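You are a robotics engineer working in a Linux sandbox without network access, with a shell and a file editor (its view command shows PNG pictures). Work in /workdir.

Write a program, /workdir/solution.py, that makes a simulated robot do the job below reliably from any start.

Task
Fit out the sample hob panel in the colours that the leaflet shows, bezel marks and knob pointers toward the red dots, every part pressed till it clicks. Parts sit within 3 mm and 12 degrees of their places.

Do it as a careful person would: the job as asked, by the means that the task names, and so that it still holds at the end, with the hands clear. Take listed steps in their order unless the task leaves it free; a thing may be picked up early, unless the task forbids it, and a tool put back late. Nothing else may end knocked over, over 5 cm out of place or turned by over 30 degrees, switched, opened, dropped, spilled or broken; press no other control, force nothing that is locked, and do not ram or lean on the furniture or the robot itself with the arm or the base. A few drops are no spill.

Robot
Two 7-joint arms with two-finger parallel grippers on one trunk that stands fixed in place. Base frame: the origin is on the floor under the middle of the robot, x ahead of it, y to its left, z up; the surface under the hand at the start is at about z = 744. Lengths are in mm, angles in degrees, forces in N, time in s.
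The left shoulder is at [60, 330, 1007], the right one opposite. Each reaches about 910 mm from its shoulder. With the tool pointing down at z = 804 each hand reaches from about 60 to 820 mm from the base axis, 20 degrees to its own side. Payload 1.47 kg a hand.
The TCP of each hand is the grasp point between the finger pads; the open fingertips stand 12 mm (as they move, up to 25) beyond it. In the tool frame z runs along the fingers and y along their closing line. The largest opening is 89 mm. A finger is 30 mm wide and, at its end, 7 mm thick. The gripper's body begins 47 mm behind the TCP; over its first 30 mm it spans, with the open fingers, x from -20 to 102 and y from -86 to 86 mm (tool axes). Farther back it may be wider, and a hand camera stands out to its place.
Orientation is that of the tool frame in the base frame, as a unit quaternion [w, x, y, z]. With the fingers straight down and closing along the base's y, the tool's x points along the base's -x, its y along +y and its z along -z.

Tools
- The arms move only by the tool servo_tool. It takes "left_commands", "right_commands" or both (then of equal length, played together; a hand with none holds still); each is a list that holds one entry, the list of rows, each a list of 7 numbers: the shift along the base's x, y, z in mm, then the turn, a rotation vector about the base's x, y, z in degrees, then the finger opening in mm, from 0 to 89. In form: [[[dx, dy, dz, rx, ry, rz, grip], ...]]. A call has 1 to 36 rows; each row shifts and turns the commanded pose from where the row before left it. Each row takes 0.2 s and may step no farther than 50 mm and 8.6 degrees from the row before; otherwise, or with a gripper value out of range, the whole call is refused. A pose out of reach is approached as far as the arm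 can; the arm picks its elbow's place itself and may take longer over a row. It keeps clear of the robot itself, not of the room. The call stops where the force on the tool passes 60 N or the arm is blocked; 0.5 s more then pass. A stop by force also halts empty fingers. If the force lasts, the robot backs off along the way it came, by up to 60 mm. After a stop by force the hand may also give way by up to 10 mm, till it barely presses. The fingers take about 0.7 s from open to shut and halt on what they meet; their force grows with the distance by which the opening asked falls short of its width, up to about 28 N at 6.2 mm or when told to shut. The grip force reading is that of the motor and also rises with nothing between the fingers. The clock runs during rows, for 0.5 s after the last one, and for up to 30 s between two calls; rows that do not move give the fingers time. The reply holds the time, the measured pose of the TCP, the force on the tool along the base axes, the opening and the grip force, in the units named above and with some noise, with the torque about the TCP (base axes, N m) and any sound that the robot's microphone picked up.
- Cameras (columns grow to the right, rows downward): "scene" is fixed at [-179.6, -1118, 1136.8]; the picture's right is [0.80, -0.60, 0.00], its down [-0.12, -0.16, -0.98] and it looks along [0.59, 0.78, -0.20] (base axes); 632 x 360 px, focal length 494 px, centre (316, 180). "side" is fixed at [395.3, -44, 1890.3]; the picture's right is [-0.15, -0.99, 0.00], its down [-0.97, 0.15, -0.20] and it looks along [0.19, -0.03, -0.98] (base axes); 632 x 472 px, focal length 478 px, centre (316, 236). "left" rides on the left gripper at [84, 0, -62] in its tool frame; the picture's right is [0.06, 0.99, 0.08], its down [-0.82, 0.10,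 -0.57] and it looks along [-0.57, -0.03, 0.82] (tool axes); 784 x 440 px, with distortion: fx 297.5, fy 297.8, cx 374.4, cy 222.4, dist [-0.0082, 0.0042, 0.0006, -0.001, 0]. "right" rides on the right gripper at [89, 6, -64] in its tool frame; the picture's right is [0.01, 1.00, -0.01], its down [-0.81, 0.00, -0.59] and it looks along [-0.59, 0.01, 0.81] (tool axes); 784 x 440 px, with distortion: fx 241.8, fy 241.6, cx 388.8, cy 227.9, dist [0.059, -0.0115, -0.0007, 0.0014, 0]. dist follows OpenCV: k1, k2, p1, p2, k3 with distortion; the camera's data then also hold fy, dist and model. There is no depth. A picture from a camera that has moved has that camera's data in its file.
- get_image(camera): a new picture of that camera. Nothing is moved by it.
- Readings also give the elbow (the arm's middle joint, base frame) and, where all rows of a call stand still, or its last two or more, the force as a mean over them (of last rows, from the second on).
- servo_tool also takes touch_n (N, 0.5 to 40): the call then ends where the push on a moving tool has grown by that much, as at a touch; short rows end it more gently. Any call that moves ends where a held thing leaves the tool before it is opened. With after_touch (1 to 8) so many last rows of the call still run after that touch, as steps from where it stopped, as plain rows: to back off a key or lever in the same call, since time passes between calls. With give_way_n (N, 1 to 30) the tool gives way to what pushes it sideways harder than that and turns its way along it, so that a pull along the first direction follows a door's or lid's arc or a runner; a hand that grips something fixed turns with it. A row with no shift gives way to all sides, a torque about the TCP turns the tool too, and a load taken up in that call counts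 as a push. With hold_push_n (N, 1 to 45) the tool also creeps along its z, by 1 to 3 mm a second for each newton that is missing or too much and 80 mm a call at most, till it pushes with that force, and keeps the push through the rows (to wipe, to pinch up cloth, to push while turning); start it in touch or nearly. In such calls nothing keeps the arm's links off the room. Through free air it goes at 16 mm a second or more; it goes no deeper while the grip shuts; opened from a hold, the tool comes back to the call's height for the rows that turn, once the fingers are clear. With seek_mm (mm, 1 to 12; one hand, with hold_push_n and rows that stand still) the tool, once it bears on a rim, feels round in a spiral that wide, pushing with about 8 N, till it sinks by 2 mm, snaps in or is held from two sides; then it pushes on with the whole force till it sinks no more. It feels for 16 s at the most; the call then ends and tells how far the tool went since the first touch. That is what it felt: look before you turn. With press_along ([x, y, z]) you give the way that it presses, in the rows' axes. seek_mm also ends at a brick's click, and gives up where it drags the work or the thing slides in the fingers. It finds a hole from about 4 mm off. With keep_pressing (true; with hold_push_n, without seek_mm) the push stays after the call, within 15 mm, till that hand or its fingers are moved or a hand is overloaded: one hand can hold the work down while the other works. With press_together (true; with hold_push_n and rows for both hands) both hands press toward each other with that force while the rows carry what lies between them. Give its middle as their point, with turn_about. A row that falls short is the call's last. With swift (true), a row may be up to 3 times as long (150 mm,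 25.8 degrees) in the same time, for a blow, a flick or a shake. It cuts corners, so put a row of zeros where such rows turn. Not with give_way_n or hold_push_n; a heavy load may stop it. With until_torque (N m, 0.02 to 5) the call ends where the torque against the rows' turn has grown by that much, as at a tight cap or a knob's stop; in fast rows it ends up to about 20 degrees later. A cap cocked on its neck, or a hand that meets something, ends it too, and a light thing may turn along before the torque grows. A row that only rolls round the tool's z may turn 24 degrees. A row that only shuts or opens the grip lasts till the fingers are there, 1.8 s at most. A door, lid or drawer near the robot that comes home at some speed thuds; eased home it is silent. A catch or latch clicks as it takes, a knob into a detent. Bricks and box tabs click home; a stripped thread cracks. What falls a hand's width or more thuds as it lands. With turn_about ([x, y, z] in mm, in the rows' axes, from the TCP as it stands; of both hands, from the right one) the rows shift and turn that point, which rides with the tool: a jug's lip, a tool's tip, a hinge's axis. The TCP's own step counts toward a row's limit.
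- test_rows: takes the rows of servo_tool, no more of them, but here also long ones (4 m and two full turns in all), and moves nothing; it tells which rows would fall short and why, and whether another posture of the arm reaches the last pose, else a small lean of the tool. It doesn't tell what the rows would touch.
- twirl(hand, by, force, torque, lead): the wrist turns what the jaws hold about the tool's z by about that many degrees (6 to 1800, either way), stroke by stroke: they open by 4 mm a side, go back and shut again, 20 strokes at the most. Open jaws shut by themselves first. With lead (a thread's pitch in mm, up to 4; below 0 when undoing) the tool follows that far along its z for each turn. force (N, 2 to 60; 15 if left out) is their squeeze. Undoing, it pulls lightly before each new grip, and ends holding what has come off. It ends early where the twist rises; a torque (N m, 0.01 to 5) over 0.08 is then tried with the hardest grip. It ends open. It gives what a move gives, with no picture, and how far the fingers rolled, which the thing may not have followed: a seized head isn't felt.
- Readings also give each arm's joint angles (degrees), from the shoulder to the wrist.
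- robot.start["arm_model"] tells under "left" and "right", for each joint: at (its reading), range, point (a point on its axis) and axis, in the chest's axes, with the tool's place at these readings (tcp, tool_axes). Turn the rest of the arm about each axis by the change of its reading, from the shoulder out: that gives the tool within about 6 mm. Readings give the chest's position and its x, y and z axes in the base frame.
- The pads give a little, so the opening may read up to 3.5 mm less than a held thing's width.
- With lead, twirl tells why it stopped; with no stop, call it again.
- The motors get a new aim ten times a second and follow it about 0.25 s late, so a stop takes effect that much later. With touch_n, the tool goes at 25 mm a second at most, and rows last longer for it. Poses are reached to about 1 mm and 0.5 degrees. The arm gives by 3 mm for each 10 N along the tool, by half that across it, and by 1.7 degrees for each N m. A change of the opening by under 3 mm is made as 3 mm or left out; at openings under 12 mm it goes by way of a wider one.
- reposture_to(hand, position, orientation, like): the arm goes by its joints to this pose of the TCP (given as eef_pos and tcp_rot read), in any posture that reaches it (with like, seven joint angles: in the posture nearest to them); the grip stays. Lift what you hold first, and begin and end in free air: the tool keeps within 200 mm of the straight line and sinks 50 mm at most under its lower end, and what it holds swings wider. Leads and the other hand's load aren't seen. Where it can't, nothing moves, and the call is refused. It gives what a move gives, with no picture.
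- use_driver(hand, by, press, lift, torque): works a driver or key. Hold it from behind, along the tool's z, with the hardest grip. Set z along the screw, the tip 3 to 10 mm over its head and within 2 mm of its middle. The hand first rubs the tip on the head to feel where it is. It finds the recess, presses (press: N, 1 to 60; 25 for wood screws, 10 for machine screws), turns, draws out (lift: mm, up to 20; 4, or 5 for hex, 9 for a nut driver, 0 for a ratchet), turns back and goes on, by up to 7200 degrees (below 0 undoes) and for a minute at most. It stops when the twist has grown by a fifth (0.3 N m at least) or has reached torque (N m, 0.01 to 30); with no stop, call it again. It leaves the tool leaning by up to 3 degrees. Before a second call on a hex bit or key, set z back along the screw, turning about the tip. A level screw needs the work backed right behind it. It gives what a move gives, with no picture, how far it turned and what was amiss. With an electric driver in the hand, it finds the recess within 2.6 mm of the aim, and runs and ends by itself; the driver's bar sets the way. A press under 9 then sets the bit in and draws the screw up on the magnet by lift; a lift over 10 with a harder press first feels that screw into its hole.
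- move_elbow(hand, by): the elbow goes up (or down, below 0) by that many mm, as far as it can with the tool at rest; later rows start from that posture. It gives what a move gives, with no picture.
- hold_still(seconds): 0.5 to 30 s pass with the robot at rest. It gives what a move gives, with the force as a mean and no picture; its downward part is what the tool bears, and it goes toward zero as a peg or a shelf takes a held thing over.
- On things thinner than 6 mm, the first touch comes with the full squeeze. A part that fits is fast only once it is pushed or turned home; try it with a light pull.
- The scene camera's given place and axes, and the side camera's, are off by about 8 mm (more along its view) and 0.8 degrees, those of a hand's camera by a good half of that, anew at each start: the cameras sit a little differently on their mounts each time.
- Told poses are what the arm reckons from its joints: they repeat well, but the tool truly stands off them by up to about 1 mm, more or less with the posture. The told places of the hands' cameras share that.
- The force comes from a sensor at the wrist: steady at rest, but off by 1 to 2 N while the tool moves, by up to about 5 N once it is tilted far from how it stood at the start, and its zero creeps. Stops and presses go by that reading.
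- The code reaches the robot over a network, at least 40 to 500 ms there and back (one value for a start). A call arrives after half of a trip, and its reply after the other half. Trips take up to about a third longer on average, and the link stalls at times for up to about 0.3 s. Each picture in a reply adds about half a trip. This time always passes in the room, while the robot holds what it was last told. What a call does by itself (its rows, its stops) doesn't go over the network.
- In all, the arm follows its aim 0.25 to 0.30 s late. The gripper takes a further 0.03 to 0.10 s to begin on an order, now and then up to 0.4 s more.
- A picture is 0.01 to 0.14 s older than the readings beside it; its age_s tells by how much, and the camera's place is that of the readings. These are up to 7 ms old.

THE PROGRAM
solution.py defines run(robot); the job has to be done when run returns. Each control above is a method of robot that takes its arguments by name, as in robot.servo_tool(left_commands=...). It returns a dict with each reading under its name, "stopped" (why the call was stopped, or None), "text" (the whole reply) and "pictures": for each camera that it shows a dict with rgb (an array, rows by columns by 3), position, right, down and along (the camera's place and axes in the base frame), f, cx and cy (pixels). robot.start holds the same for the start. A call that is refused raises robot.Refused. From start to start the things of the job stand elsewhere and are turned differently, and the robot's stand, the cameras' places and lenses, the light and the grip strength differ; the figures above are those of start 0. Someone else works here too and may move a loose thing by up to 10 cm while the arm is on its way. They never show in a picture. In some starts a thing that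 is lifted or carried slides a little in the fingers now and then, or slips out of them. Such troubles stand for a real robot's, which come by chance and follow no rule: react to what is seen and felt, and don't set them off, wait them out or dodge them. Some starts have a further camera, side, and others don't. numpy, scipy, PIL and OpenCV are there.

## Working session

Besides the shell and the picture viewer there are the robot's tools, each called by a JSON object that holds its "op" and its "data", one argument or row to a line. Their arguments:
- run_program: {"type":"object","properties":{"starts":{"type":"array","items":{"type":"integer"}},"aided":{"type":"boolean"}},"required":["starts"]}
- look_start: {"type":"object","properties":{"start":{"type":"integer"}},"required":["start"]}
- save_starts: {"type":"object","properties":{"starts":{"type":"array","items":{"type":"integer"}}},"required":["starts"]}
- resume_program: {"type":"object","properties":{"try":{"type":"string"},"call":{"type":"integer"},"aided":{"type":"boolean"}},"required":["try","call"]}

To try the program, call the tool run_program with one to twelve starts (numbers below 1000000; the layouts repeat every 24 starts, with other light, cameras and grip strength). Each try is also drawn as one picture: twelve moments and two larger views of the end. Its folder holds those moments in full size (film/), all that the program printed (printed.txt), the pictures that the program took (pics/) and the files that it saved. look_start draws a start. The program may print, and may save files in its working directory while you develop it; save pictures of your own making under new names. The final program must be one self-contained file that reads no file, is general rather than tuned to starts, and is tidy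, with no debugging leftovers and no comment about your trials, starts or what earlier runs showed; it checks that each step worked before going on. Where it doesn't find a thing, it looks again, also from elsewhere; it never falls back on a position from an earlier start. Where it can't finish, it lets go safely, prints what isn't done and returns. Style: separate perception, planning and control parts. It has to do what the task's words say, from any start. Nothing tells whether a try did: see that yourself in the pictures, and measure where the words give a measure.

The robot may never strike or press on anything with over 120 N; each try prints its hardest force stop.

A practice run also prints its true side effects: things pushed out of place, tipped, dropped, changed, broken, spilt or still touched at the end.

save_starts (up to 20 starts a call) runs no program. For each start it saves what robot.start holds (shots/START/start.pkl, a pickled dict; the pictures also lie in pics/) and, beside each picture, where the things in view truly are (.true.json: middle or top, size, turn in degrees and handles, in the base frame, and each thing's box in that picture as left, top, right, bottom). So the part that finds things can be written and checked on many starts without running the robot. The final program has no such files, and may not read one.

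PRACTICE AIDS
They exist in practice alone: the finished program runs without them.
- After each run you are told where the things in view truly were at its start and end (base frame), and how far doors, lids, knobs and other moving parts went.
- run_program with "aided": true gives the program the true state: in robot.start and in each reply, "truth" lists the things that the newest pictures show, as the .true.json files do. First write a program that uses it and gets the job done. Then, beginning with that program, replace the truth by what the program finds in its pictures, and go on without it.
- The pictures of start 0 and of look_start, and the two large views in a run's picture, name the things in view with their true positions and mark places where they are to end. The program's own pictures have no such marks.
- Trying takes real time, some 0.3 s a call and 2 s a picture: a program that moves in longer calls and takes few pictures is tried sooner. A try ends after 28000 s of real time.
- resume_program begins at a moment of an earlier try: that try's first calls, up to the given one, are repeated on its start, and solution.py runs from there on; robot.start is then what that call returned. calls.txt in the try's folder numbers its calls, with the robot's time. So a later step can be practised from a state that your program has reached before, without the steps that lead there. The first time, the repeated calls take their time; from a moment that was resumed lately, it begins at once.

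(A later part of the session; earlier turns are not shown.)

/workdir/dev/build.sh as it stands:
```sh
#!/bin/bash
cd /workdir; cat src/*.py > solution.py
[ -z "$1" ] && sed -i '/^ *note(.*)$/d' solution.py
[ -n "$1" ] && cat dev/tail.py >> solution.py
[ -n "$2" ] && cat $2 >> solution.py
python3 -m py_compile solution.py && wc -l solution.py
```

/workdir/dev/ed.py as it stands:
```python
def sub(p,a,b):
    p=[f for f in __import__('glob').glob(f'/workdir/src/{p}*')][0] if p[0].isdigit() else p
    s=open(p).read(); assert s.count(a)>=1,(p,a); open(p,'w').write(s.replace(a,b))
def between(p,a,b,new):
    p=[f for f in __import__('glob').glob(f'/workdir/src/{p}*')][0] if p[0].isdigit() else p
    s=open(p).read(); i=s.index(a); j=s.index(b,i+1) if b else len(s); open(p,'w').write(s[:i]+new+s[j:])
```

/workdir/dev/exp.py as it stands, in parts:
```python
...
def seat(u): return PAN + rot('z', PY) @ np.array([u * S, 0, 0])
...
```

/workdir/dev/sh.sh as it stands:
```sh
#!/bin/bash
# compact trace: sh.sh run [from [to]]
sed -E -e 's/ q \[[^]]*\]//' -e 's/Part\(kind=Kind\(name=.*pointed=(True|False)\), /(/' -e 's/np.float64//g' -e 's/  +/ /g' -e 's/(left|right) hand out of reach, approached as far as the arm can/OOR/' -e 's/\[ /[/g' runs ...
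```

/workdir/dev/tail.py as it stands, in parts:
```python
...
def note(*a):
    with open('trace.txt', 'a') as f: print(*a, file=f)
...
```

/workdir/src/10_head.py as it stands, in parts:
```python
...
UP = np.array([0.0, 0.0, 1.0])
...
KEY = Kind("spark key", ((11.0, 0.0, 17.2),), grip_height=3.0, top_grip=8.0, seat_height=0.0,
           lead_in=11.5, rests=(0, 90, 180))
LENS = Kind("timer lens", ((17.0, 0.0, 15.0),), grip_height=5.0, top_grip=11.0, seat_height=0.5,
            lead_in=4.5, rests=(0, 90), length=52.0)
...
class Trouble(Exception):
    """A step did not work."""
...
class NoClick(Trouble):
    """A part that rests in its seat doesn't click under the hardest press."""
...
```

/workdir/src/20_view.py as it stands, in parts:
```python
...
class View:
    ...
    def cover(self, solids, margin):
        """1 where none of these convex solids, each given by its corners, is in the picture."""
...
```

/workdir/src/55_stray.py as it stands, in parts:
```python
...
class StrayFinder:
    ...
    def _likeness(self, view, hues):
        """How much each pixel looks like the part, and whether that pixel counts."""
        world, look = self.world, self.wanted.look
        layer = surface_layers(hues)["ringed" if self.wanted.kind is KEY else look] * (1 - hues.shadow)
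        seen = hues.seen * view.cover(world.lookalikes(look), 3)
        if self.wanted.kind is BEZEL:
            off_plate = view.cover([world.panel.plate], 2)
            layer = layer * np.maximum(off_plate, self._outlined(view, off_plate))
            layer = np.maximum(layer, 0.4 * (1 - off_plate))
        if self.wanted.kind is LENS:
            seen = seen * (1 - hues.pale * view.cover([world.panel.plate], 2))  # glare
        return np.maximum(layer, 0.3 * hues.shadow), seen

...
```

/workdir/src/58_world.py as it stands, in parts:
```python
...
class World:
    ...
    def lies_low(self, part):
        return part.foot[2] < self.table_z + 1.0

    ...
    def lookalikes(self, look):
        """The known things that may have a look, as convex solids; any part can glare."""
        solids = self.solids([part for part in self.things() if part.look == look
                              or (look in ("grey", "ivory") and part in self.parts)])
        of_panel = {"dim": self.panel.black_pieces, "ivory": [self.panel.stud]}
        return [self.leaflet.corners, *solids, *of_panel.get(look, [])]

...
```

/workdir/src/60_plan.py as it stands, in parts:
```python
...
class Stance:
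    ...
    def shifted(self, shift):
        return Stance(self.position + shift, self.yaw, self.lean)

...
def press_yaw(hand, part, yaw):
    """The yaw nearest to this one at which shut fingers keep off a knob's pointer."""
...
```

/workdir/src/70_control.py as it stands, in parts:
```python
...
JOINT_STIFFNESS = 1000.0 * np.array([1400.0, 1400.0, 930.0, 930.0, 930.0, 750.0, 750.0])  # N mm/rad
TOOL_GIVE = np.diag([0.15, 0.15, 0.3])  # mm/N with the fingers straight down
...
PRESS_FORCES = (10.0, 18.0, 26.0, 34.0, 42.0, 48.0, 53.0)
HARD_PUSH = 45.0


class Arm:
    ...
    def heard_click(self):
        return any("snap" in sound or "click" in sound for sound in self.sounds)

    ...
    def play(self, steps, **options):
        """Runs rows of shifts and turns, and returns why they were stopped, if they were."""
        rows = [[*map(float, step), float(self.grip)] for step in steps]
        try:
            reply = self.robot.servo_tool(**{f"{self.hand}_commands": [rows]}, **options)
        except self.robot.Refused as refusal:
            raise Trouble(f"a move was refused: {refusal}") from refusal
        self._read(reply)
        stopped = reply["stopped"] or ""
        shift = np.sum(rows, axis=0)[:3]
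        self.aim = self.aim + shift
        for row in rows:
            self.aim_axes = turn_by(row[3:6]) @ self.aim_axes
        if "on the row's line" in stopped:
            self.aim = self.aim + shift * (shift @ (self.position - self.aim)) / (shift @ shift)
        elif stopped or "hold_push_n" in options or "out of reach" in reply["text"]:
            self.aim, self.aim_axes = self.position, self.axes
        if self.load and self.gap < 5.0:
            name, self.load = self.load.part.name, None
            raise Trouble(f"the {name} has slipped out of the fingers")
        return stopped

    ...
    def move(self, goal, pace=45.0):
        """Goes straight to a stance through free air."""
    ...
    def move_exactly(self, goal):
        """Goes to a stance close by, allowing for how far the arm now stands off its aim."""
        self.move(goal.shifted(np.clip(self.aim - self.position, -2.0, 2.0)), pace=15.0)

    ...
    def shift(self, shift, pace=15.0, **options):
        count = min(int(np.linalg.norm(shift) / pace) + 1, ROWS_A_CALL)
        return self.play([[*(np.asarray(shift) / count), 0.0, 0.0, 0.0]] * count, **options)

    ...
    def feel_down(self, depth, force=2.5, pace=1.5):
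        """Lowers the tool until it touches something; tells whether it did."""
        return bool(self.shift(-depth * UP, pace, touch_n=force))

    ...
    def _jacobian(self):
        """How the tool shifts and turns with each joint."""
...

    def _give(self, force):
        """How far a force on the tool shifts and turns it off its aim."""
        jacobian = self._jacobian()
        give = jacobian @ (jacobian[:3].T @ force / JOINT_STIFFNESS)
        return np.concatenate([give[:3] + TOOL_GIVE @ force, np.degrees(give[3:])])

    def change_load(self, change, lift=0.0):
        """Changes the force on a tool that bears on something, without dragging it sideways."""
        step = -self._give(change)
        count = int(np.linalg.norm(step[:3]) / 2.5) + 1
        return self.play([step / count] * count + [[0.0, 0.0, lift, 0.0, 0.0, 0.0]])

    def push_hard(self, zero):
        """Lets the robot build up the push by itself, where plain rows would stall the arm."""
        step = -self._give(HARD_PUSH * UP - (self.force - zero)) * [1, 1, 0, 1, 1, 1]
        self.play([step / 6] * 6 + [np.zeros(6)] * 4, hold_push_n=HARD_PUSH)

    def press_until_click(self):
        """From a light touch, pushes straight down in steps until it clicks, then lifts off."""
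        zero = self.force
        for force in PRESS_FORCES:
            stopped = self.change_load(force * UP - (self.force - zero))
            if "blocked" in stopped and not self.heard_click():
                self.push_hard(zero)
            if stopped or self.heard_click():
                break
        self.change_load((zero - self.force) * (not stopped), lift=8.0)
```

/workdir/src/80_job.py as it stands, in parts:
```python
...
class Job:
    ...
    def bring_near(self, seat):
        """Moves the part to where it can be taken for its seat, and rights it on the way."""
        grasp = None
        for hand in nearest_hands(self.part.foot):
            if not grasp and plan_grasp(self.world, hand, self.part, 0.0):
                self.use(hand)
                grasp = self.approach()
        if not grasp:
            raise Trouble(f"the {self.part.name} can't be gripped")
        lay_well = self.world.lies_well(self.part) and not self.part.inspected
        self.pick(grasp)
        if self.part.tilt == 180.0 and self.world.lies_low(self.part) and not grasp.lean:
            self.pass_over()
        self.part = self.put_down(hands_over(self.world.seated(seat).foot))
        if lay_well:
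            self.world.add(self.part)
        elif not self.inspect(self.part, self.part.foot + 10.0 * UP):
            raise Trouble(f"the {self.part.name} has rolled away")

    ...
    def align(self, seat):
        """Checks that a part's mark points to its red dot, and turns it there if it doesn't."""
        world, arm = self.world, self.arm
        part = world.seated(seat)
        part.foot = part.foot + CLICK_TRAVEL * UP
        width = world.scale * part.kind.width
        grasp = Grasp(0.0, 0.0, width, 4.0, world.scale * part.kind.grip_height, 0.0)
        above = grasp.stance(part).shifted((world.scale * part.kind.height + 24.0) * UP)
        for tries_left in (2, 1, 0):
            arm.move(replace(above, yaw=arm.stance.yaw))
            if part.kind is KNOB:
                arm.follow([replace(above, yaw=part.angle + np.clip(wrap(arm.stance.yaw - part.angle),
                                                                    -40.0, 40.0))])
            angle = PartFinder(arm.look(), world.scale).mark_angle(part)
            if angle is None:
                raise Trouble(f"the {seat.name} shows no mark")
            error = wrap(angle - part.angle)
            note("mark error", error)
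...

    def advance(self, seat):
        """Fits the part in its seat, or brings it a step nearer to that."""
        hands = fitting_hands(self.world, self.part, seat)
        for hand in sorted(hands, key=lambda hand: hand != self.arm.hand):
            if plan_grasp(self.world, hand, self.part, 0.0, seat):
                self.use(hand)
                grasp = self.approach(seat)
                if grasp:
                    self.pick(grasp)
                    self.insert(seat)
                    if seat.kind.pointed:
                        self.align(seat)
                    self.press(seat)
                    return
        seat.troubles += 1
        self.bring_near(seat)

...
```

```bash
cd /workdir
cat > /tmp/e.py <<'EOF'
exec(open('dev/ed.py').read())
between('70','    def _give(self, force):',None,'''    def change_load(self, change, lift=0.0):
        """Changes the force on a tool that bears on something, aiming off by the arm's give."""
        jacobian = self._jacobian()
        give = jacobian @ (jacobian[:3].T @ change / JOINT_STIFFNESS)
        step = -np.concatenate([give[:3] + TOOL_GIVE @ change, np.degrees(give[3:])])
        count = int(np.linalg.norm(step[:3]) / 2.5) + 1
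        return self.play([step / count] * count + [[0.0, 0.0, lift, 0.0, 0.0, 0.0]])

    def press_until_click(self):
        """Pushes down harder and harder from a touch, then lifts off; returns the last force."""
        zero = self.force
        for force in PRESS_FORCES:
            stopped = self.change_load(force * UP - (self.force - zero))
            # Far from the shoulder, a hard push counts as blocked once it has been made.
            if self.heard_click() or (stopped and "blocked" not in stopped):
                break
        self.change_load(zero - self.force, lift=8.0)
        return force

''')
sub('70','HARD_PUSH = 45.0\n','')
sub('70','''        rows = [[*map(float, step), float(self.grip)] for step in steps]
''','''        rows, gap = [[*map(float, step), float(self.grip)] for step in steps], self.gap
''')
sub('70','if self.load and self.gap < 5.0:','if self.load and self.gap < (gap - 3.0 if "left the tool" in stopped else 5.0):')
between('80','        for tries_left in (2, 1, 0):\n            seat.clicked','    def advance','''        presses = []
        while True:
            seat.clicked = arm.heard_click()
            if arm.position[2] < top.position[2] + 15.0:
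                arm.move(top.shifted(18.0 * UP))
            if seat.clicked:
                return
            if len(presses) == 2 or (seat.kind is LENS and PRESS_FORCES[-1] in presses):
                raise NoClick(f"the {seat.name} does not click")
            top.yaw = press_yaw(arm.hand, part, top.yaw)
            arm.grip = gap
            arm.move(top.shifted(16.0 * UP))
            arm.move_exactly(top.shifted(10.0 * UP))
            arm.feel_down(13.0)
            proud = arm.position[2] - top.position[2]
            note("top", arm.position - top.position)
            if not -1.5 < proud < max(world.scale * seat.kind.lead_in - 1.5, 3.5):
                raise Trouble(f"the {seat.name} stands {proud:.1f} mm proud")
            presses.append(arm.press_until_click())
            note("top after", arm.position - top.position)

''')
sub('80','''        if self.part.tilt == 180.0 and self.world.lies_low(self.part) and not grasp.lean:
''','''        if (self.part.tilt == 180.0 and not grasp.lean
                and (self.world.lies_low(self.part) or self.part.kind is LENS)):
''')
EOF
python3 /tmp/e.py; cat src/20_view.py src/50_parts.py
```

```text
# ======================================================================================
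# Perception
# ======================================================================================


def ramp(values, zero, one):
    """A soft threshold: 0 at the first bound, 1 at the second."""
    return np.clip((values - zero) / (one - zero), 0.0, 1.0)


def disc(radius):
    size = 2 * int(round(radius)) + 1
    return cv2.getStructuringElement(cv2.MORPH_ELLIPSE, (size, size))


def hue_of(rgb):
    return float(cv2.cvtColor(np.float32([[rgb]]), cv2.COLOR_RGB2HSV)[0, 0, 0])


def fill_hull(mask, points, value=1):
    hull = cv2.convexHull(np.round(np.clip(points, -4000, 4000) * 16).astype(np.int32))
    cv2.fillConvexPoly(mask, hull, value, shift=4)


class View:
    """A picture of a hand camera, with the place of that camera and of its gripper."""

    def __init__(self, picture, hand, gap, tcp=np.zeros(3), tool=np.eye(3)):
        """The TCP and the tool's axes are given in the camera's frame."""
        self.hand, self.gap = hand, gap
        self.rgb = np.asarray(picture["rgb"], np.float32)
        self.position = np.array(picture["position"], float)
        told = np.column_stack([picture["right"], picture["down"], picture["along"]])
        self.axes = Rotation.from_matrix(told).as_matrix()
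        self.tcp, self.tool = self.position + self.axes @ tcp, self.axes @ tool
        self.focal = np.array([picture["f"], picture.get("fy", picture["f"])])
        self.centre = np.array([picture["cx"], picture["cy"]])
        self.distortion = np.array(picture.get("dist", np.zeros(5)), float)

    def corrected(self, mount_error, white=None):
        """The same picture with the camera shifted and turned on its mount and its cast removed."""
        view = copy.copy(self)
        view.position = self.position + self.axes @ mount_error[:3]
        view.axes = self.axes @ turn_by(mount_error[3:])
        if white is not None:
            view.rgb = self.rgb / np.asarray(white, np.float32)
        return view

    def project(self, points):
        local = (np.asarray(points, float) - self.position) @ self.axes
        depth = np.maximum(local[..., 2], 1.0)
        x, y = local[..., 0] / depth, local[..., 1] / depth
        k1, k2, p1, p2, k3 = self.distortion
        r2 = x * x + y * y
        near = r2 < 4.5
        r2 = np.minimum(r2, 4.5)
        radial = 1 + r2 * (k1 + r2 * (k2 + r2 * k3))
        column = x * radial + near * (2 * p1 * x * y + p2 * (r2 + 2 * x * x))
        row = y * radial + near * (2 * p2 * x * y + p1 * (r2 + 2 * y * y))
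        return np.stack([column, row], axis=-1) * self.focal + self.centre

    def sample(self, image, grid):
        """What an image of this view holds at a grid of points; zero outside of it."""
        pixels = np.clip(self.project(grid), -10, 4000).astype(np.float32)
        return cv2.remap(image, pixels, None, cv2.INTER_LINEAR)

    def cover(self, solids, margin):
        """1 where none of these convex solids, each given by its corners, is in the picture."""
        mask = np.zeros(self.rgb.shape[:2], np.uint8)
        steps = np.linspace(0.0, 1.0, 25)[:, None, None, None]
        for corners in solids:
            points = (corners[:, None] * steps + corners[None] * (1 - steps)).reshape(-1, 3)
            local = (points - self.position) @ self.axes
            ahead = local[:, 2] > 0.2 * np.linalg.norm(local, axis=1)
            if ahead.sum() > 2:
                fill_hull(mask, self.project(points[ahead]))
        return 1.0 - cv2.dilate(mask, disc(margin)).astype(np.float32)

    def unhidden(self, margin=3):
        """1 where the gripper doesn't hide the room."""
        solids = finger_points(self.gap) + [box_corners((-40, 40), (-60, 60), (-110, -45))]
        return self.cover([self.tcp + corners @ self.tool.T for corners in solids], margin)


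class Hues:
    """How much each pixel of a view looks like the green table or like one sort of surface."""

    def __init__(self, view, margin=3):
        self.seen = view.unhidden(margin)
        logs = np.log(cv2.GaussianBlur(view.rgb, (0, 0), 0.7) + 8.0)
        red, blue = logs[..., 0] - logs[..., 1], logs[..., 2] - logs[..., 1]
        level = logs.max(axis=-1)
        green = (red < -0.13) & (blue < 0.0) & (blue > red - 0.05) & (level > 3.9) & (self.seen > 0)
        if green.sum() < 2000:
            table_red, table_level = -0.3, np.median(level)
        else:
            table_red, table_level = np.median(red[green]), np.median(level[green])
        level = level - table_level
        ungreen = ramp(red, 0.7 * table_red, 0.3 * table_red)
        self.level = level
        self.cool = ramp(blue, 0.06, 0.26)
        self.warm = ungreen * ramp(np.maximum(red, red - blue), 0.22, 0.38) * (1 - self.cool)
        self.red = ramp(red, 0.25, 0.6) * (red > blue)
        self.warm = np.maximum(self.warm, self.red)
        self.cool = self.cool * (1 - self.red)
        plain = (1 - self.warm) * (1 - self.cool)
        self.dark = ramp(level, -0.42, -0.72) * plain
        self.grey = ungreen * plain * (1 - self.dark)
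        self.pale = self.grey * ramp(level, -0.3, -0.1)
        yellowish = ramp(cv2.GaussianBlur(red / 2 - blue, (0, 0), 1.3), 0.018, 0.036)
        self.ivory = self.grey * np.maximum(yellowish, 0.5 * (view.rgb.max(axis=-1) > 238))
        self.shadow = self.dark * (1 - ungreen) * ramp(level, -1.25, -1.0)
        self.table = (1 - ungreen) * (1 - self.cool) * (1 - self.dark)


def plan_view(views, layer, z, step):
    """The mean of one layer of the views' hues over a level plane, and that plane's points."""
    grid = level_grid(np.arange(260.0, 1150.0, step), np.arange(-900.0, 900.0, step), z)
    total = np.zeros(grid.shape[:2], np.float32)
    weights = np.full(grid.shape[:2], 1e-6, np.float32)
    for view in views:
        hues = Hues(view, margin=14)
        steepness = (view.position[2] - z) / np.linalg.norm(grid - view.position, axis=-1)
        weight = view.sample(hues.seen, grid) * steepness ** 6
        total += weight * view.sample(layer(hues), grid)
        weights += weight
    return total / weights, grid


# ---- The loose parts ------------------------------------------------------------------

GOOD_MATCH = 0.55
MARK_REDNESS = 0.035


class Patch:
    """A small square of a level plane as one view shows it, on which outlines can be drawn."""

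    def __init__(self, view, centre, reach, step):
        self.view, self.centre, self.step = view, centre, step
        self.half = int(reach / step)
        span = np.arange(-self.half, self.half + 1) * step
        pixels = view.project(centre + level_grid(span, span))
        self.pixels = np.clip(pixels, -10, 4000).astype(np.float32)

    def sample(self, image):
        return cv2.remap(image, self.pixels, None, cv2.INTER_LINEAR)

    def outline(self, points):
        """The mask of what a convex solid through these points covers."""
        rays = points - self.view.position
        hits = self.view.position + rays * (self.centre[2] - self.view.position[2]) / rays[:, 2:]
        mask = np.zeros(self.pixels.shape[:2], np.uint8)
        fill_hull(mask, (hits - self.centre)[:, :2] / self.step + self.half)
        return mask

    def around(self, mask, width):
        return cv2.dilate(mask, disc(width / self.step)) - mask

    def mean_under(self, mask, layer, seen, play):
        """The layer's mean under the mask for each shift within the play, and the share seen."""
        n = int(play / self.step)
        kernel = np.float32(mask[n:-n, n:-n])
        total = cv2.matchTemplate(layer * seen, kernel, cv2.TM_CCORR)
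        count = cv2.matchTemplate(seen, kernel, cv2.TM_CCORR)
        return total / np.maximum(count, 1.0), count / max(kernel.sum(), 1.0)

    def best_shift(self, scores):
        """The best score and its shift, between the steps."""
        top = scores.max()
        row, column = ndimage.center_of_mass(np.maximum(scores - top + 0.015, 0.0))
        middle = scores.shape[0] // 2
        return float(top), np.array([column - middle, row - middle, 0.0]) * self.step


def surface_layers(hues):
    """For each look that a part can have, how much each pixel fits it."""
    dim = hues.dark + hues.grey - hues.pale
    return {"grey": hues.grey, "ivory": hues.ivory, "dim": dim, "warm": hues.warm, "cool": hues.cool,
            "ringed": dim + hues.warm, "amber": hues.warm * (1 - hues.red * 0.4) + 0.8 * hues.pale}


LOOKS = {"grey": (BEZEL, KNOB, CAP), "dim": (KNOB,), "warm": (KNOB, CAP), "cool": (KNOB, CAP),
         "ringed": (KEY,), "amber": (LENS,)}


def top_circles(part, scale, radii):
    """Points on a part's top, a degree apart on circles round its axis."""
    circles = np.reshape(radii, (-1, 1, 1)) * direction(np.arange(360.0))
    return part.middle(scale) + scale * (circles + part.kind.height / 2 * UP) @ part.axes.T


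def bezel_redness(view, part, scale):
    """For each degree round a bezel's top, how much redder it is than its surroundings."""
    rgb = view.sample(view.rgb, top_circles(part, scale, np.linspace(19.0, 24.5, 8)))
    redness = (rgb[..., 0] - rgb[..., 1]) / (rgb[..., 0] + 20.0)
    redness = ndimage.gaussian_filter1d(redness.mean(axis=0), 4, mode="wrap")
    return redness - ndimage.median_filter(redness, 75, mode="wrap")


class PartFinder:
    """Matches the outlines of the kit's parts against one view."""

    def __init__(self, view, scale, hidden=()):
        self.view, self.scale = view, scale
        self.hues = Hues(view)
        self.layers = surface_layers(self.hues)
        self.seen = self.hues.seen * view.cover(hidden, 2)

    def blobs(self, look, grid, allowed, step):
        """The middles of the patches of one look that are wide enough to be a part."""
        mask = (self.view.sample(self.layers[look] * self.seen, grid) > 0.5) & allowed
        if look == "grey":
            mask = ndimage.binary_fill_holes(cv2.morphologyEx(np.uint8(mask), cv2.MORPH_CLOSE,
                                                              disc(2)))
        depth = cv2.GaussianBlur(cv2.distanceTransform(np.uint8(mask), cv2.DIST_L2, 5), (0, 0), 2)
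        peaks = (depth == cv2.dilate(depth, disc(16 / step))) & (depth * step > 4.5)
        return grid[peaks & (depth * step < 40)]

    def match(self, kind, look, foot, angles, play, step):
        """The best place and turn of an upright part near a point, and its colour there."""
        scale = self.scale
        patch = Patch(self.view, foot + scale * kind.height * UP, 2.0 * kind.radius + 8 + play, step)
        seen, layer = patch.sample(self.seen), patch.sample(self.layers[look])

        def outline(points):
            return patch.outline(foot + scale * points)

        def contrast(inside, outside, values):
            fill, share = patch.mean_under(inside, values, seen, play)
            spill, _ = patch.mean_under(outside, values, seen, play)
            return (fill - spill) * ramp(share, 0.3, 0.7)

        results = []
        for angle in angles:
            points = np.vstack(pieces(kind)) @ turn("z", angle).T
            inside = whole = outline(points)
            outside = patch.around(whole, 4.0)
            if kind in (BEZEL, LENS):
                inside = outline(points[points[:, 2] > kind.height / 2])
                outside = patch.around(inside, 4.0)
            if kind is BEZEL:
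                bore = outline(rim(BEZEL_BORE, kind.height))
                inside, outside = inside - bore, outside + bore
            if kind is LENS:
                outside = patch.around(whole, 4.0)
            scores = contrast(inside, outside, layer)
            if kind is KEY:
                ring = outline(rim(7.3, kind.height)) - outline(rim(4.8, kind.height))
                marked = contrast(ring, whole - ring, patch.sample(self.hues.warm))
                scores = (0.7 * scores + 0.4 * marked) * ramp(marked, 0.05, 0.25)
            results.append((*patch.best_shift(scores), angle, inside))
        score, shift, angle, inside = max(results, key=lambda result: result[0])
        weight = (inside * layer * seen)[..., None] + 1e-9
        colour = (patch.sample(self.view.rgb) * weight).sum(axis=(0, 1)) / weight.sum()
        return Part(kind, foot + shift, angle=angle, score=score), colour

    def identify(self, kind, look, foot, palette):
        """The part of this kind and look near a point, or None."""
        part, _ = self.match(kind, look, foot, np.arange(0.0, 180.0, 15.0) if kind.length else [0.0],
                             12.0, 1.2)
        if part.score < GOOD_MATCH - 0.12:
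            return None
        angles = part.angle + np.arange(-9.0, 9.1, 1.5) if kind.length else [0.0]
        part, colour = self.match(kind, look, part.foot, angles, 3.0, 0.5)
        names = palette.get(kind, {})
        if names and look in ("grey", "dim"):
            part.colour = "white" if look == "grey" else "black"
        elif names:
            part.hue = hue_of(colour)
            part.colour = min((name for name in names if names[name] is not None),
                              key=lambda name: abs(wrap(names[name] - part.hue)))
        return part if part.score >= GOOD_MATCH else None

    def find_all(self, table_z, on_table, palette):
        """All upright parts that the view shows well on the part of the table that is asked for."""
        step, height = 2.0, self.view.position[2] - table_z
        span = np.arange(-1.5 * height, 1.5 * height, step)
        grid = at_height(self.view.position, table_z + 12.0) + level_grid(span, span)
        allowed = on_table(grid) & (np.hypot(span[:, None], span) < 1.5 * height)
        candidates = [self.identify(kind, look, at_height(blob, table_z), palette)
                      for look, kinds in LOOKS.items()
                      for blob in self.blobs(look, grid, allowed, step) for kind in kinds]
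        parts = []
        for part in sorted(filter(None, candidates), key=lambda p: -p.score - p.kind.radius / 100):
            if not any(overlap(part, other) for other in parts):
                parts.append(part)
        return [replace(part, angle=self.mark_angle(part)) if part.kind.pointed else part
                for part in parts if self.shows(part)]

    def shows(self, part):
        """Whether the part's place and a margin round it lie in plain sight."""
        if level_distance(part.foot, self.view.position) > 1.3 * (self.view.position - part.foot)[2]:
            return False
        edge = part.foot + self.scale * rim(part.kind.radius + 4, part.kind.height / 2)
        return self.view.sample(self.hues.seen, edge[None]).mean() > 0.85

    def is_bare(self, part):
        """Whether the view shows nothing but table where the part should be."""
        inside = part.middle(self.scale) + 0.8 * part.shape(self.scale)
        bare = self.view.sample(self.hues.table * self.seen, inside)
        return self.shows(part) and bare.mean() > 0.85

    def mark_angle(self, part):
        return self.bezel_mark(part) if part.kind is BEZEL else self.knob_pointer(part)

    def bezel_mark(self, part):
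        """The heading of the red triangle on a bezel's top, or None."""
        redness = bezel_redness(self.view, replace(part, angle=0.0), self.scale)
        return float(redness.argmax()) if redness.max() > MARK_REDNESS else None

    def knob_pointer(self, part):
        """The heading of a knob's pointer, which is dark on the white knob and else white."""
        patch = Patch(self.view, part.foot + self.scale * KNOB.height * UP, 44.0, 0.5)
        if part.colour == "white":
            layer = ramp(self.hues.level, -0.1, -0.5) * (1 - self.hues.table)
        else:
            layer = self.hues.pale
        skirt, body = (patch.outline(part.foot + self.scale * piece) for piece in pieces(KNOB))
        on_green = patch.sample(self.hues.table)[patch.around(skirt | body, 4.0) > 0].mean() > 0.7
        evidence = patch.sample((layer - 0.3) * self.hues.seen) * (skirt | body | on_green)
        end, half = KNOB_POINTER
        rib = box_corners((KNOB.width / 2, end), (-half, half), (4.0, 26.4))
        tab = box_corners((14.0, end), (-half, half), (26.4,))
        toward_camera = heading(self.view.position - part.foot)
        angles, scores = np.arange(0.0, 360.0, 1.5), []
        for angle in angles:
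            side, top = (patch.outline(part.foot + self.scale * corners @ turn("z", angle).T)
                         for corners in (rib, tab))
            if abs(wrap(angle - toward_camera)) > 90:
                side &= 1 - body
            scores.append((evidence * (side | top)).sum() + (evidence * top).sum())
        scores = ndimage.gaussian_filter1d(scores, 1.0, mode="wrap") * patch.step ** 2
        return float(angles[scores.argmax()]) if scores.max() > 2 else None
```

```bash
cd /workdir && cat > /tmp/e.py <<'EOF'
exec(open('dev/ed.py').read())
sub('55','''        if self.wanted.kind is LENS:
            seen = seen * (1 - hues.pale''','''        if self.wanted.kind is KEY:
            seen = seen * view.cover(world.lookalikes("warm"), 3)
        if self.wanted.kind is LENS:
            seen = seen * (1 - hues.pale''')
EOF
python3 /tmp/e.py
cat > dev/chaos3.py <<'EOF'

# DEV CHAOS 3: pretends twice, without pressing, that the lens does not click
_press = Job.press; _n = [0]
def _press2(s, seat):
    if seat.kind is LENS and _n[0] < 2 and not s.arm.heard_click():
        _n[0] += 1; s.arm.shift(30 * UP); raise NoClick('chaos no click')
    _press(s, seat)
Job.press = _press2
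EOF
dev/build.sh dev dev/chaos3.py
```

```text
2414 solution.py
```

{"op": "run_program", "data": {
  "starts": [129,130,131,132],
  "aided": true
}}

```text
start 129: the program ran to its end; ended at 1098 s after 549 calls; force stops 0; side effects: none; picture: runs/021_start129/film.png
truly, at the start (base frame, mm): knob bezel middle [409.0, 77.0, 747.0], turned 88.0 degrees; knob bezel middle [477.0, 184.0, 747.0], turned -78.0 degrees; knob bezel middle [745.0, 427.0, 747.0], turned -8.0 degrees; knob bezel middle [452.0, 324.0, 747.0], turned 97.0 degrees; hob knob middle [482.0, -238.0, 756.0], turned -175.0 degrees; hob knob middle [468.0, 3.0, 756.0], turned 97.0 degrees; hob knob middle [684.0, -218.0, 756.0], turned 18.0 degrees; hob knob middle [393.0, -99.0, 756.0], turned 5.0 degrees; centre cap middle [667.0, 77.0, 749.0], turned 56.0 degrees; centre cap middle [671.0, 357.0, 749.0], turned 139.0 degrees; centre cap middle [562.0, 367.0, 749.0], turned 158.0 degrees; centre cap middle [622.0, 434.0, 749.0], turned -178.0 degrees; timer lens middle [763.0, -246.0, 750.0], turned -114.0 degrees; spark key middle [552.0, -298.0, 751.0], turned -136.0 degrees
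truly, at the end (base frame, mm): knob bezel middle [569.0, 28.0, 771.0], turned -90.0 degrees; knob bezel middle [567.0, 103.0, 771.0], turned -90.0 degrees; knob bezel middle [562.0, 252.0, 771.0], turned -89.0 degrees; knob bezel middle [564.0, 178.0, 771.0], turned -90.0 degrees; hob knob middle [562.0, 252.0, 790.0], turned -90.0 degrees; hob knob middle [564.0, 178.0, 790.0], turned -90.0 degrees; hob knob middle [567.0, 103.0, 790.0], turned -89.0 degrees; hob knob middle [569.0, 28.0, 790.0], turned -89.0 degrees; centre cap middle [562.0, 252.0, 802.0], turned 43.0 degrees; centre cap middle [564.0, 178.0, 802.0], turned 136.0 degrees; centre cap middle [567.0, 103.0, 802.0], turned 155.0 degrees; centre cap middle [569.0, 28.0, 802.0], turned 180.0 degrees; timer lens middle [572.0, -46.0, 774.0], turned -88.0 degrees; spark key middle [574.0, -101.0, 775.0], turned -60.0 degrees
Trying again: chaos no click.
Trying again: chaos no click.
All parts have clicked home.
panel (array([561.5, 251.4, 766.6]), np.float64(-88.1), np.float64(1.062))

start 130: the program ran to its end; ended at 1033 s after 560 calls; force stops 0; side effects: none; picture: runs/021_start130/film.png
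truly, at the start (base frame, mm): knob bezel middle [476.0, 77.0, 752.0], turned -13.0 degrees; knob bezel middle [843.0, 188.0, 752.0], turned -27.0 degrees; knob bezel middle [547.0, 191.0, 752.0], turned 106.0 degrees; knob bezel middle [787.0, 106.0, 752.0], turned 180.0 degrees; hob knob middle [649.0, -210.0, 760.0], turned 144.0 degrees; hob knob middle [406.0, -266.0, 760.0], turned -164.0 degrees; hob knob middle [687.0, -317.0, 760.0], turned -74.0 degrees; hob knob middle [584.0, -401.0, 760.0], turned -148.0 degrees; centre cap middle [763.0, -39.0, 753.0], turned -117.0 degrees; centre cap middle [622.0, -130.0, 753.0], turned 73.0 degrees; centre cap middle [456.0, -50.0, 753.0], turned -171.0 degrees; centre cap middle [745.0, -139.0, 753.0], turned -13.0 degrees; timer lens middle [680.0, -6.0, 755.0], turned 41.0 degrees; spark key middle [631.0, -65.0, 756.0], turned 13.0 degrees
truly, at the end (base frame, mm): knob bezel middle [569.0, -18.0, 773.0], turned -96.0 degrees; knob bezel middle [563.0, -86.0, 773.0], turned -96.0 degrees; knob bezel middle [575.0, 50.0, 773.0], turned -92.0 degrees; knob bezel middle [558.0, -155.0, 773.0], turned -93.0 degrees; hob knob middle [575.0, 50.0, 791.0], turned -94.0 degrees; hob knob middle [569.0, -18.0, 791.0], turned -94.0 degrees; hob knob middle [563.0, -86.0, 791.0], turned -94.0 degrees; hob knob middle [558.0, -155.0, 791.0], turned -95.0 degrees; centre cap middle [575.0, 50.0, 803.0], turned -114.0 degrees; centre cap middle [569.0, -18.0, 803.0], turned 83.0 degrees; centre cap middle [563.0, -86.0, 803.0], turned -170.0 degrees; centre cap middle [558.0, -155.0, 803.0], turned -8.0 degrees; timer lens middle [552.0, -223.0, 777.0], turned 85.0 degrees; spark key middle [548.0, -274.0, 779.0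], turned 83.0 degrees
Trying again: the bezel is not where it was.
Trying again: chaos no click.
Trying again: chaos no click.
All parts have clicked home.
panel (array([574.4,  50.3, 770. ]), np.float64(-94.7), np.float64(0.979))

start 131: the program ran to its end; ended at 1223 s after 618 calls; force stops 0; side effects: none; picture: runs/021_start131/film.png
truly, at the start (base frame, mm): knob bezel middle [674.0, 396.0, 745.0], turned 133.0 degrees; knob bezel middle [542.0, 588.0, 745.0], turned -96.0 degrees; knob bezel middle [469.0, 240.0, 745.0], turned -162.0 degrees; knob bezel middle [661.0, 484.0, 745.0], turned -23.0 degrees; hob knob middle [455.0, -4.0, 754.0], turned 70.0 degrees; hob knob middle [737.0, -31.0, 754.0], turned 141.0 degrees; hob knob middle [477.0, -160.0, 754.0], turned 78.0 degrees; hob knob middle [728.0, -109.0, 754.0], turned -125.0 degrees; centre cap middle [551.0, 388.0, 747.0], turned 158.0 degrees; centre cap middle [705.0, 199.0, 747.0], turned 13.0 degrees; centre cap middle [546.0, -106.0, 747.0], turned -149.0 degrees; centre cap middle [713.0, 97.0, 747.0], turned 27.0 degrees; timer lens middle [835.0, 11.0, 748.0], turned -72.0 degrees; spark key middle [830.0, 493.0, 749.0], turned -82.0 degrees
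truly, at the end (base frame, mm): knob bezel middle [626.0, 158.0, 768.0], turned -84.0 degrees; knob bezel middle [614.0, 300.0, 768.0], turned -85.0 degrees; knob bezel middle [632.0, 86.0, 768.0], turned -85.0 degrees; knob bezel middle [620.0, 229.0, 768.0], turned -87.0 degrees; hob knob middle [614.0, 300.0, 786.0], turned -88.0 degrees; hob knob middle [620.0, 229.0, 786.0], turned -85.0 degrees; hob knob middle [626.0, 158.0, 786.0], turned -85.0 degrees; hob knob middle [632.0, 86.0, 786.0], turned -87.0 degrees; centre cap middle [614.0, 300.0, 798.0], turned -142.0 degrees; centre cap middle [620.0, 229.0, 798.0], turned 2.0 degrees; centre cap middle [626.0, 158.0, 798.0], turned -151.0 degrees; centre cap middle [632.0, 86.0, 798.0], turned 16.0 degrees; timer lens middle [638.0, 15.0, 771.0], turned -85.0 degrees; spark key middle [643.0, -38.0, 774.0], turned -141.0 degrees
Trying again: chaos no click.
Trying again: chaos no click.
All parts have clicked home.
panel (array([615.6, 300.9, 763.1]), np.float64(-85.4), np.float64(1.028))

start 132: the program ran to its end; ended at 729 s after 451 calls; force stops 0; side effects: none; picture: runs/021_start132/film.png
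truly, at the start (base frame, mm): knob bezel middle [832.0, 289.0, 751.0], turned -36.0 degrees; knob bezel middle [414.0, 2.0, 751.0], turned 153.0 degrees; knob bezel middle [592.0, 308.0, 751.0], turned 92.0 degrees; knob bezel middle [687.0, -136.0, 751.0], turned 162.0 degrees; hob knob middle [614.0, -350.0, 759.0], turned -88.0 degrees; hob knob middle [653.0, -257.0, 759.0], turned 105.0 degrees; hob knob middle [531.0, -373.0, 759.0], turned 32.0 degrees; hob knob middle [736.0, -15.0, 759.0], turned 7.0 degrees; centre cap middle [677.0, 135.0, 752.0], turned -142.0 degrees; centre cap middle [480.0, -198.0, 752.0], turned 172.0 degrees; centre cap middle [721.0, 63.0, 752.0], turned -20.0 degrees; centre cap middle [742.0, -368.0, 752.0], turned 8.0 degrees; timer lens middle [659.0, 245.0, 754.0], turned -28.0 degrees; spark key middle [798.0, 161.0, 755.0], turned 100.0 degrees
truly, at the end (base frame, mm): knob bezel middle [572.0, 42.0, 772.0], turned -91.0 degrees; knob bezel middle [573.0, -24.0, 772.0], turned -88.0 degrees; knob bezel middle [570.0, 109.0, 772.0], turned -91.0 degrees; knob bezel middle [574.0, -90.0, 772.0], turned -88.0 degrees; hob knob middle [570.0, 109.0, 789.0], turned -89.0 degrees; hob knob middle [572.0, 42.0, 789.0], turned -89.0 degrees; hob knob middle [573.0, -24.0, 789.0], turned -90.0 degrees; hob knob middle [574.0, -90.0, 789.0], turned -89.0 degrees; centre cap middle [570.0, 109.0, 800.0], turned -156.0 degrees; centre cap middle [572.0, 42.0, 800.0], turned -172.0 degrees; centre cap middle [573.0, -24.0, 800.0], turned -35.0 degrees; centre cap middle [574.0, -90.0, 800.0], turned 13.0 degrees; timer lens middle [576.0, -157.0, 775.0], turned 91.0 degrees; spark key middle [577.0, -206.0, 777.0], turned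 174.0 degrees
All parts have clicked home.
panel (array([570. , 108. , 768.6]), np.float64(-89.1), np.float64(0.947))
```

```bash
cd /workdir; python3 dev/press.py 021; for s in 129 130 131 132; do echo == $s; W=170 dev/sh.sh 021_start$s | awk '/=== timer/{f=1} f' | grep -E 'look|===|top|snap|TROUB' | cut -c1-150 | head -32; done
```

```text
bezel 3222 3332 3322 2333
knob 3433 2222 3533 2222
cap 5555 122 3333 5555
key 2
lens 2 2 2
== 129
=== timer lens (foot=array([761.1, -245.7, 743.3]), colour='', angle=(67.5), tilt=0.0, spin=0.0, score=0.9560665488243103, hue=None, inspected=False)
#378 look 42 approach timer lens [26.2, 1.0, 65.1] rel -92 yaw -114.0 tilt 0
=== timer lens (foot=array([728.6, -247.3, 743.3]), colour='', angle=(82.03758762100088), tilt=0.0, spin=0.0, score=0.9247641563415527, hue=None, insp
#390 look 43 approach timer lens [19.8, -2.0, 63.2] rel -90 yaw -98.0 tilt 0
TROUBLE chaos no click
#406 look 44 tour timer lens [-73.9, -0.2, 145.5] rel -178 yaw -88.0 tilt 0
#408 look 45 tour timer lens [-72.7, -0.7, 146.9] rel 2 yaw -88.0 tilt 0
#410 look 46 tour spark key [-18.2, -2.7, 145.2] rel 120 yaw -60.0 tilt 0
#412 look 47 tour timer lens [-9.2, -0.8, 80.4] rel 122 yaw -88.0 tilt 0
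#414 look 48 tour timer lens [-10.0, 0.9, 80.7] rel -58 yaw -88.0 tilt 0
#416 look 49 tour timer lens [-11.0, 0.0, 80.5] rel -148 yaw -88.0 tilt 0
=== timer lens (foot=array([571.3, -45.7, 768.5]), colour='', angle=-88.10540510001034, tilt=180.0, spin=0.0, score=0.7265621464137137, hue=None, insp
#449 look 50 tour
#451 look 51 tour
#453 look 52 tour
=== timer lens (foot=array([439.9, 45.7, 743.3]), colour='', angle=13.426904190816172, tilt=0.0, spin=0.0, score=0.7972695184308034, hue=None, inspect
#455 look 53 approach
TROUBLE chaos no click
#471 look 54 tour timer lens [-74.9, 1.3, 148.3] rel -177 yaw -87.0 tilt 180
#475 look 55 tour timer lens [-72.1, -2.9, 146.7] rel 3 yaw -87.0 tilt 180
#477 look 56 tour ('timer lens', [572.0, -46.0, 774.0], 180) spark key [-19.6, -3.7, 145.0] rel 120 yaw -60.0 tilt 0
#479 look 57 tour timer lens [-10.5, -0.5, 90.0] rel 123 yaw -87.0 tilt 180
#481 look 58 tour timer lens [-7.7, 0.2, 90.7] rel -57 yaw -87.0 tilt 180
#483 look 59 tour timer lens [-9.6, 0.2, 90.8] rel -147 yaw -87.0 tilt 180
=== timer lens (foot=array([571.3, -45.7, 768.5]), colour='', angle=-88.10540510001034, tilt=180.0, spin=0.0, score=0.6438085129627247, hue=None, insp
#518 look 60 tour timer lens [11.5, 0.6, 97.2] rel -77 yaw 13.0 tilt 0
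#520 look 61 tour timer lens [9.7, 0.2, 97.0] rel -167 yaw 13.0 tilt 0
#522 look 62 tour timer lens [10.6, -1.8, 96.9] rel 103 yaw 13.0 tilt 0
=== timer lens (foot=array([441.4, 46. , 743.3]), colour='', angle=13.357761205063515, tilt=0.0, spin=0.0, score=0.7979908642712406, hue=None, inspect
#524 look 63 approach timer lens [19.4, -0.8, 65.0] rel 89 yaw 13.0 tilt 0
top [-0. 0.4 0.5]
#541 l t 1079.6 p [571.3 -44.8 806.5] F [0.9 0.6 15.8] g 0.0 heard: snap
== 130
=== timer lens (foot=array([679.9, -5.6, 748.5]), colour='', angle=(39.0), tilt=0.0, spin=0.0, score=0.9460175633430481, hue=None, inspected=False)
#396 look 46 approach timer lens [19.6, -0.5, 65.1] rel 92 yaw 41.0 tilt 0
TROUBLE chaos no click
#410 look 47 tour centre cap [-29.5, 52.2, 123.4] rel -53 yaw -8.0 tilt 0
#412 look 48 tour centre cap [-20.7, -44.6, 122.8] rel 37 yaw -8.0 tilt 0
#414 look 49 tour spark key [-37.0, -34.6, 147.1] rel -52 yaw 83.0 tilt 0
#416 look 50 tour timer lens [-10.4, 0.4, 82.6] rel -50 yaw 85.0 tilt 0
#418 look 51 tour timer lens [-8.7, -1.4, 82.5] rel 130 yaw 85.0 tilt 0
#420 look 52 tour timer lens [-9.7, 1.7, 82.6] rel 40 yaw 85.0 tilt 0
=== timer lens (foot=array([552.1, -222.8, 771.8]), colour='', angle=-94.67141094308472, tilt=180.0, spin=0.0, score=0.7216828804224042, hue=None, ins
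#453 look 53 tour timer lens [-9.8, -0.6, 85.5] rel 103 yaw -167.0 tilt 180
#455 look 54 tour timer lens [-10.0, -0.5, 85.4] rel 13 yaw -167.0 tilt 180
#457 look 55 tour timer lens [-9.8, 0.3, 85.3] rel -77 yaw -167.0 tilt 180
=== timer lens (foot=array([445.3, 36.2, 748.5]), colour='', angle=14.223518471415826, tilt=0.0, spin=0.0, score=0.7757380929411322, hue=None, inspect
#462 look 56 approach timer lens [21.1, -4.2, 66.3] rel -91 yaw -167.0 tilt 180
TROUBLE chaos no click
#481 look 57 tour ('timer lens', [552.0, -223.0, 776.0], 180) centre cap [-31.0, 52.2, 122.9] rel -53 yaw -8.0 tilt 0
#483 look 58 tour ('timer lens', [552.0, -223.0, 776.0], 180) centre cap [-21.7, -43.3, 122.3] rel 37 yaw -8.0 tilt 0
#486 look 59 tour ('timer lens', [552.0, -223.0, 776.0], 180) spark key [-37.9, -34.9, 146.0] rel -52 yaw 83.0 tilt 0
#488 look 60 tour timer lens [-10.9, -0.4, 83.8] rel 130 yaw -95.0 tilt 180
#491 look 61 tour timer lens [-8.4, -1.8, 84.4] rel -50 yaw -95.0 tilt 180
#494 look 62 tour timer lens [-10.1, 1.1, 84.4] rel -140 yaw -95.0 tilt 180
=== timer lens (foot=array([552.1, -222.8, 771.8]), colour='', angle=-94.67141094308472, tilt=180.0, spin=0.0, score=0.6659436119583314, hue=None, ins
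#527 look 63 tour timer lens [-8.2, 1.8, 85.9] rel -77 yaw 13.0 tilt 0
#529 look 64 tour timer lens [-11.7, 0.7, 85.2] rel -167 yaw 13.0 tilt 0
#531 look 65 tour timer lens [-10.4, -2.5, 85.6] rel 103 yaw 13.0 tilt 0
=== timer lens (foot=array([447.6, 37.2, 748.5]), colour='', angle=14.35643326814579, tilt=0.0, spin=0.0, score=0.776739865281852, hue=None, inspected
#536 look 66 approach timer lens [18.3, -1.2, 65.2] rel 89 yaw 13.0 tilt 0
top [-0.5 0.7 0.5]
#553 r t 1019.6 p [551.3 -222.4 808.7] F [0.5 0.4 15.8] g 0.0 heard: snap
top after [-1.7 -0. 5.5]
== 131
=== timer lens (foot=array([835.9, 10.2, 740.5]), colour='', angle=(106.5), tilt=0.0, spin=0.0, score=0.9470891952514648, hue=None, inspected=False)
#378 look 43 approach timer lens [-41.7, -0.9, 50.2] rel 2 yaw -72.0 tilt 0
=== timer lens (foot=array([714.6, -150.4, 740.5]), colour='', angle=(93.70696562542045), tilt=0.0, spin=0.0, score=0.9118340611457825, hue=None, insp
#394 look 44 approach timer lens [18.6, 0.4, 65.0] rel -89 yaw -85.0 tilt 0
TROUBLE chaos no click
#409 look 45 tour timer lens [-74.2, -1.0, 142.2] rel -175 yaw -85.0 tilt 0
#411 look 46 tour timer lens [-1.9, 0.7, 179.1] rel 64 yaw -85.0 tilt 0
#414 look 47 tour centre cap [-16.6, -42.2, 117.4] rel 46 yaw 16.0 tilt 0
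#417 look 48 tour timer lens [-11.3, 0.9, 77.6] rel -100 yaw -85.0 tilt 0
#420 look 49 tour timer lens [-9.0, 1.6, 77.1] rel -10 yaw -85.0 tilt 0
#423 look 50 tour timer lens [-11.7, -3.1, 76.8] rel 170 yaw -85.0 tilt 0
=== timer lens (foot=array([638.7, 14. , 764.9]), colour='', angle=-85.39401726902263, tilt=180.0, spin=0.0, score=0.852257594625335, hue=None, inspec
#459 look 51 tour timer lens [-10.7, -1.0, 84.1] rel 76 yaw 166.0 tilt 180
#461 look 52 tour timer lens [-8.5, 1.0, 84.0] rel -104 yaw 166.0 tilt 180
#463 look 53 tour timer lens [-8.3, -1.4, 83.6] rel -14 yaw 166.0 tilt 180
=== timer lens (foot=array([466.8, -31.4, 740.5]), colour='', angle=-12.296021681795446, tilt=0.0, spin=0.0, score=0.7917531024179933, hue=None, inspe
#467 look 54 approach timer lens [21.2, 1.6, 64.3] rel -92 yaw 166.0 tilt 180
#469 look 55 approach timer lens [20.2, 0.8, 64.1] rel -91 yaw 166.0 tilt 180
TROUBLE chaos no click
#484 look 56 tour timer lens [-76.3, -0.6, 145.4] rel -175 yaw -85.0 tilt 180
#486 look 57 tour timer lens [-2.5, -1.7, 181.6] rel 65 yaw -85.0 tilt 180
#488 look 58 tour ('timer lens', [638.0, 14.0, 771.0], 180) centre cap [-14.9, -40.9, 118.8] rel 46 yaw 16.0 tilt 0
#490 look 59 tour timer lens [-8.5, 1.0, 80.8] rel -100 yaw -85.0 tilt 180
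#492 look 60 tour timer lens [-9.2, -1.6, 80.5] rel -10 yaw -85.0 tilt 180
#494 look 61 tour timer lens [-12.2, -0.0, 80.1] rel 170 yaw -85.0 tilt 180
=== timer lens (foot=array([638.7, 14. , 764.9]), colour='', angle=-85.39401726902263, tilt=180.0, spin=0.0, score=0.7776980535957331, hue=None, inspe
#528 look 62 tour timer lens [-9.2, -0.7, 84.1] rel 75 yaw 165.0 tilt 0
#530 look 63 tour timer lens [-11.1, 1.3, 84.5] rel -105 yaw 165.0 tilt 0
#532 look 64 tour timer lens [-8.6, 1.1, 84.4] rel -15 yaw 165.0 tilt 0
=== timer lens (foot=array([468.3, -47.1, 740.5]), colour='', angle=-13.409413728332458, tilt=0.0, spin=0.0, score=0.7681760550943791, hue=None, inspe
#534 look 65 approach timer lens [19.7, -0.4, 64.0] rel -92 yaw 165.0 tilt 0
#536 look 66 approach timer lens [19.8, -1.0, 64.0] rel -90 yaw 165.0 tilt 0
== 132
=== timer lens (foot=array([661.1, 241.8, 747.8]), colour='', angle=(153.0), tilt=0.0, spin=0.0, score=0.9049952030181885, hue=None, inspected=False)
#400 look 44 approach timer lens [17.8, -2.1, 65.7] rel 89 yaw -28.0 tilt 0
=== spark key (foot=array([675.2, -55.2, 747.8]), colour='', angle=-2.0939235821163535, tilt=0.0, spin=0.0, score=0.929520845413208, hue=None, inspect
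#415 look 45 approach spark key [18.6, -1.5, 65.7] rel -170 yaw 98.0 tilt 0
#426 r t 685.8 p [576.3 -205.2 798.4] F [0.6 0.1 0.4] g 28.8 heard: snap
=== timer lens (foot=array([463.1, 210.6, 747.8]), colour='', angle=(163.52886485997283), tilt=0.0, spin=0.0, score=0.8610159158706665, hue=None, insp
#431 look 46 approach timer lens [19.0, -0.5, 66.4] rel 90 yaw -16.0 tilt 0
#444 r t 715.3 p [575.2 -155.6 799.6] F [1. 0.6 0.8] g 32.0 hold_push_n=4.5 seek_mm=4.0 SANK the right tool went since the first touch: [0.4, 0.3, -0.
```

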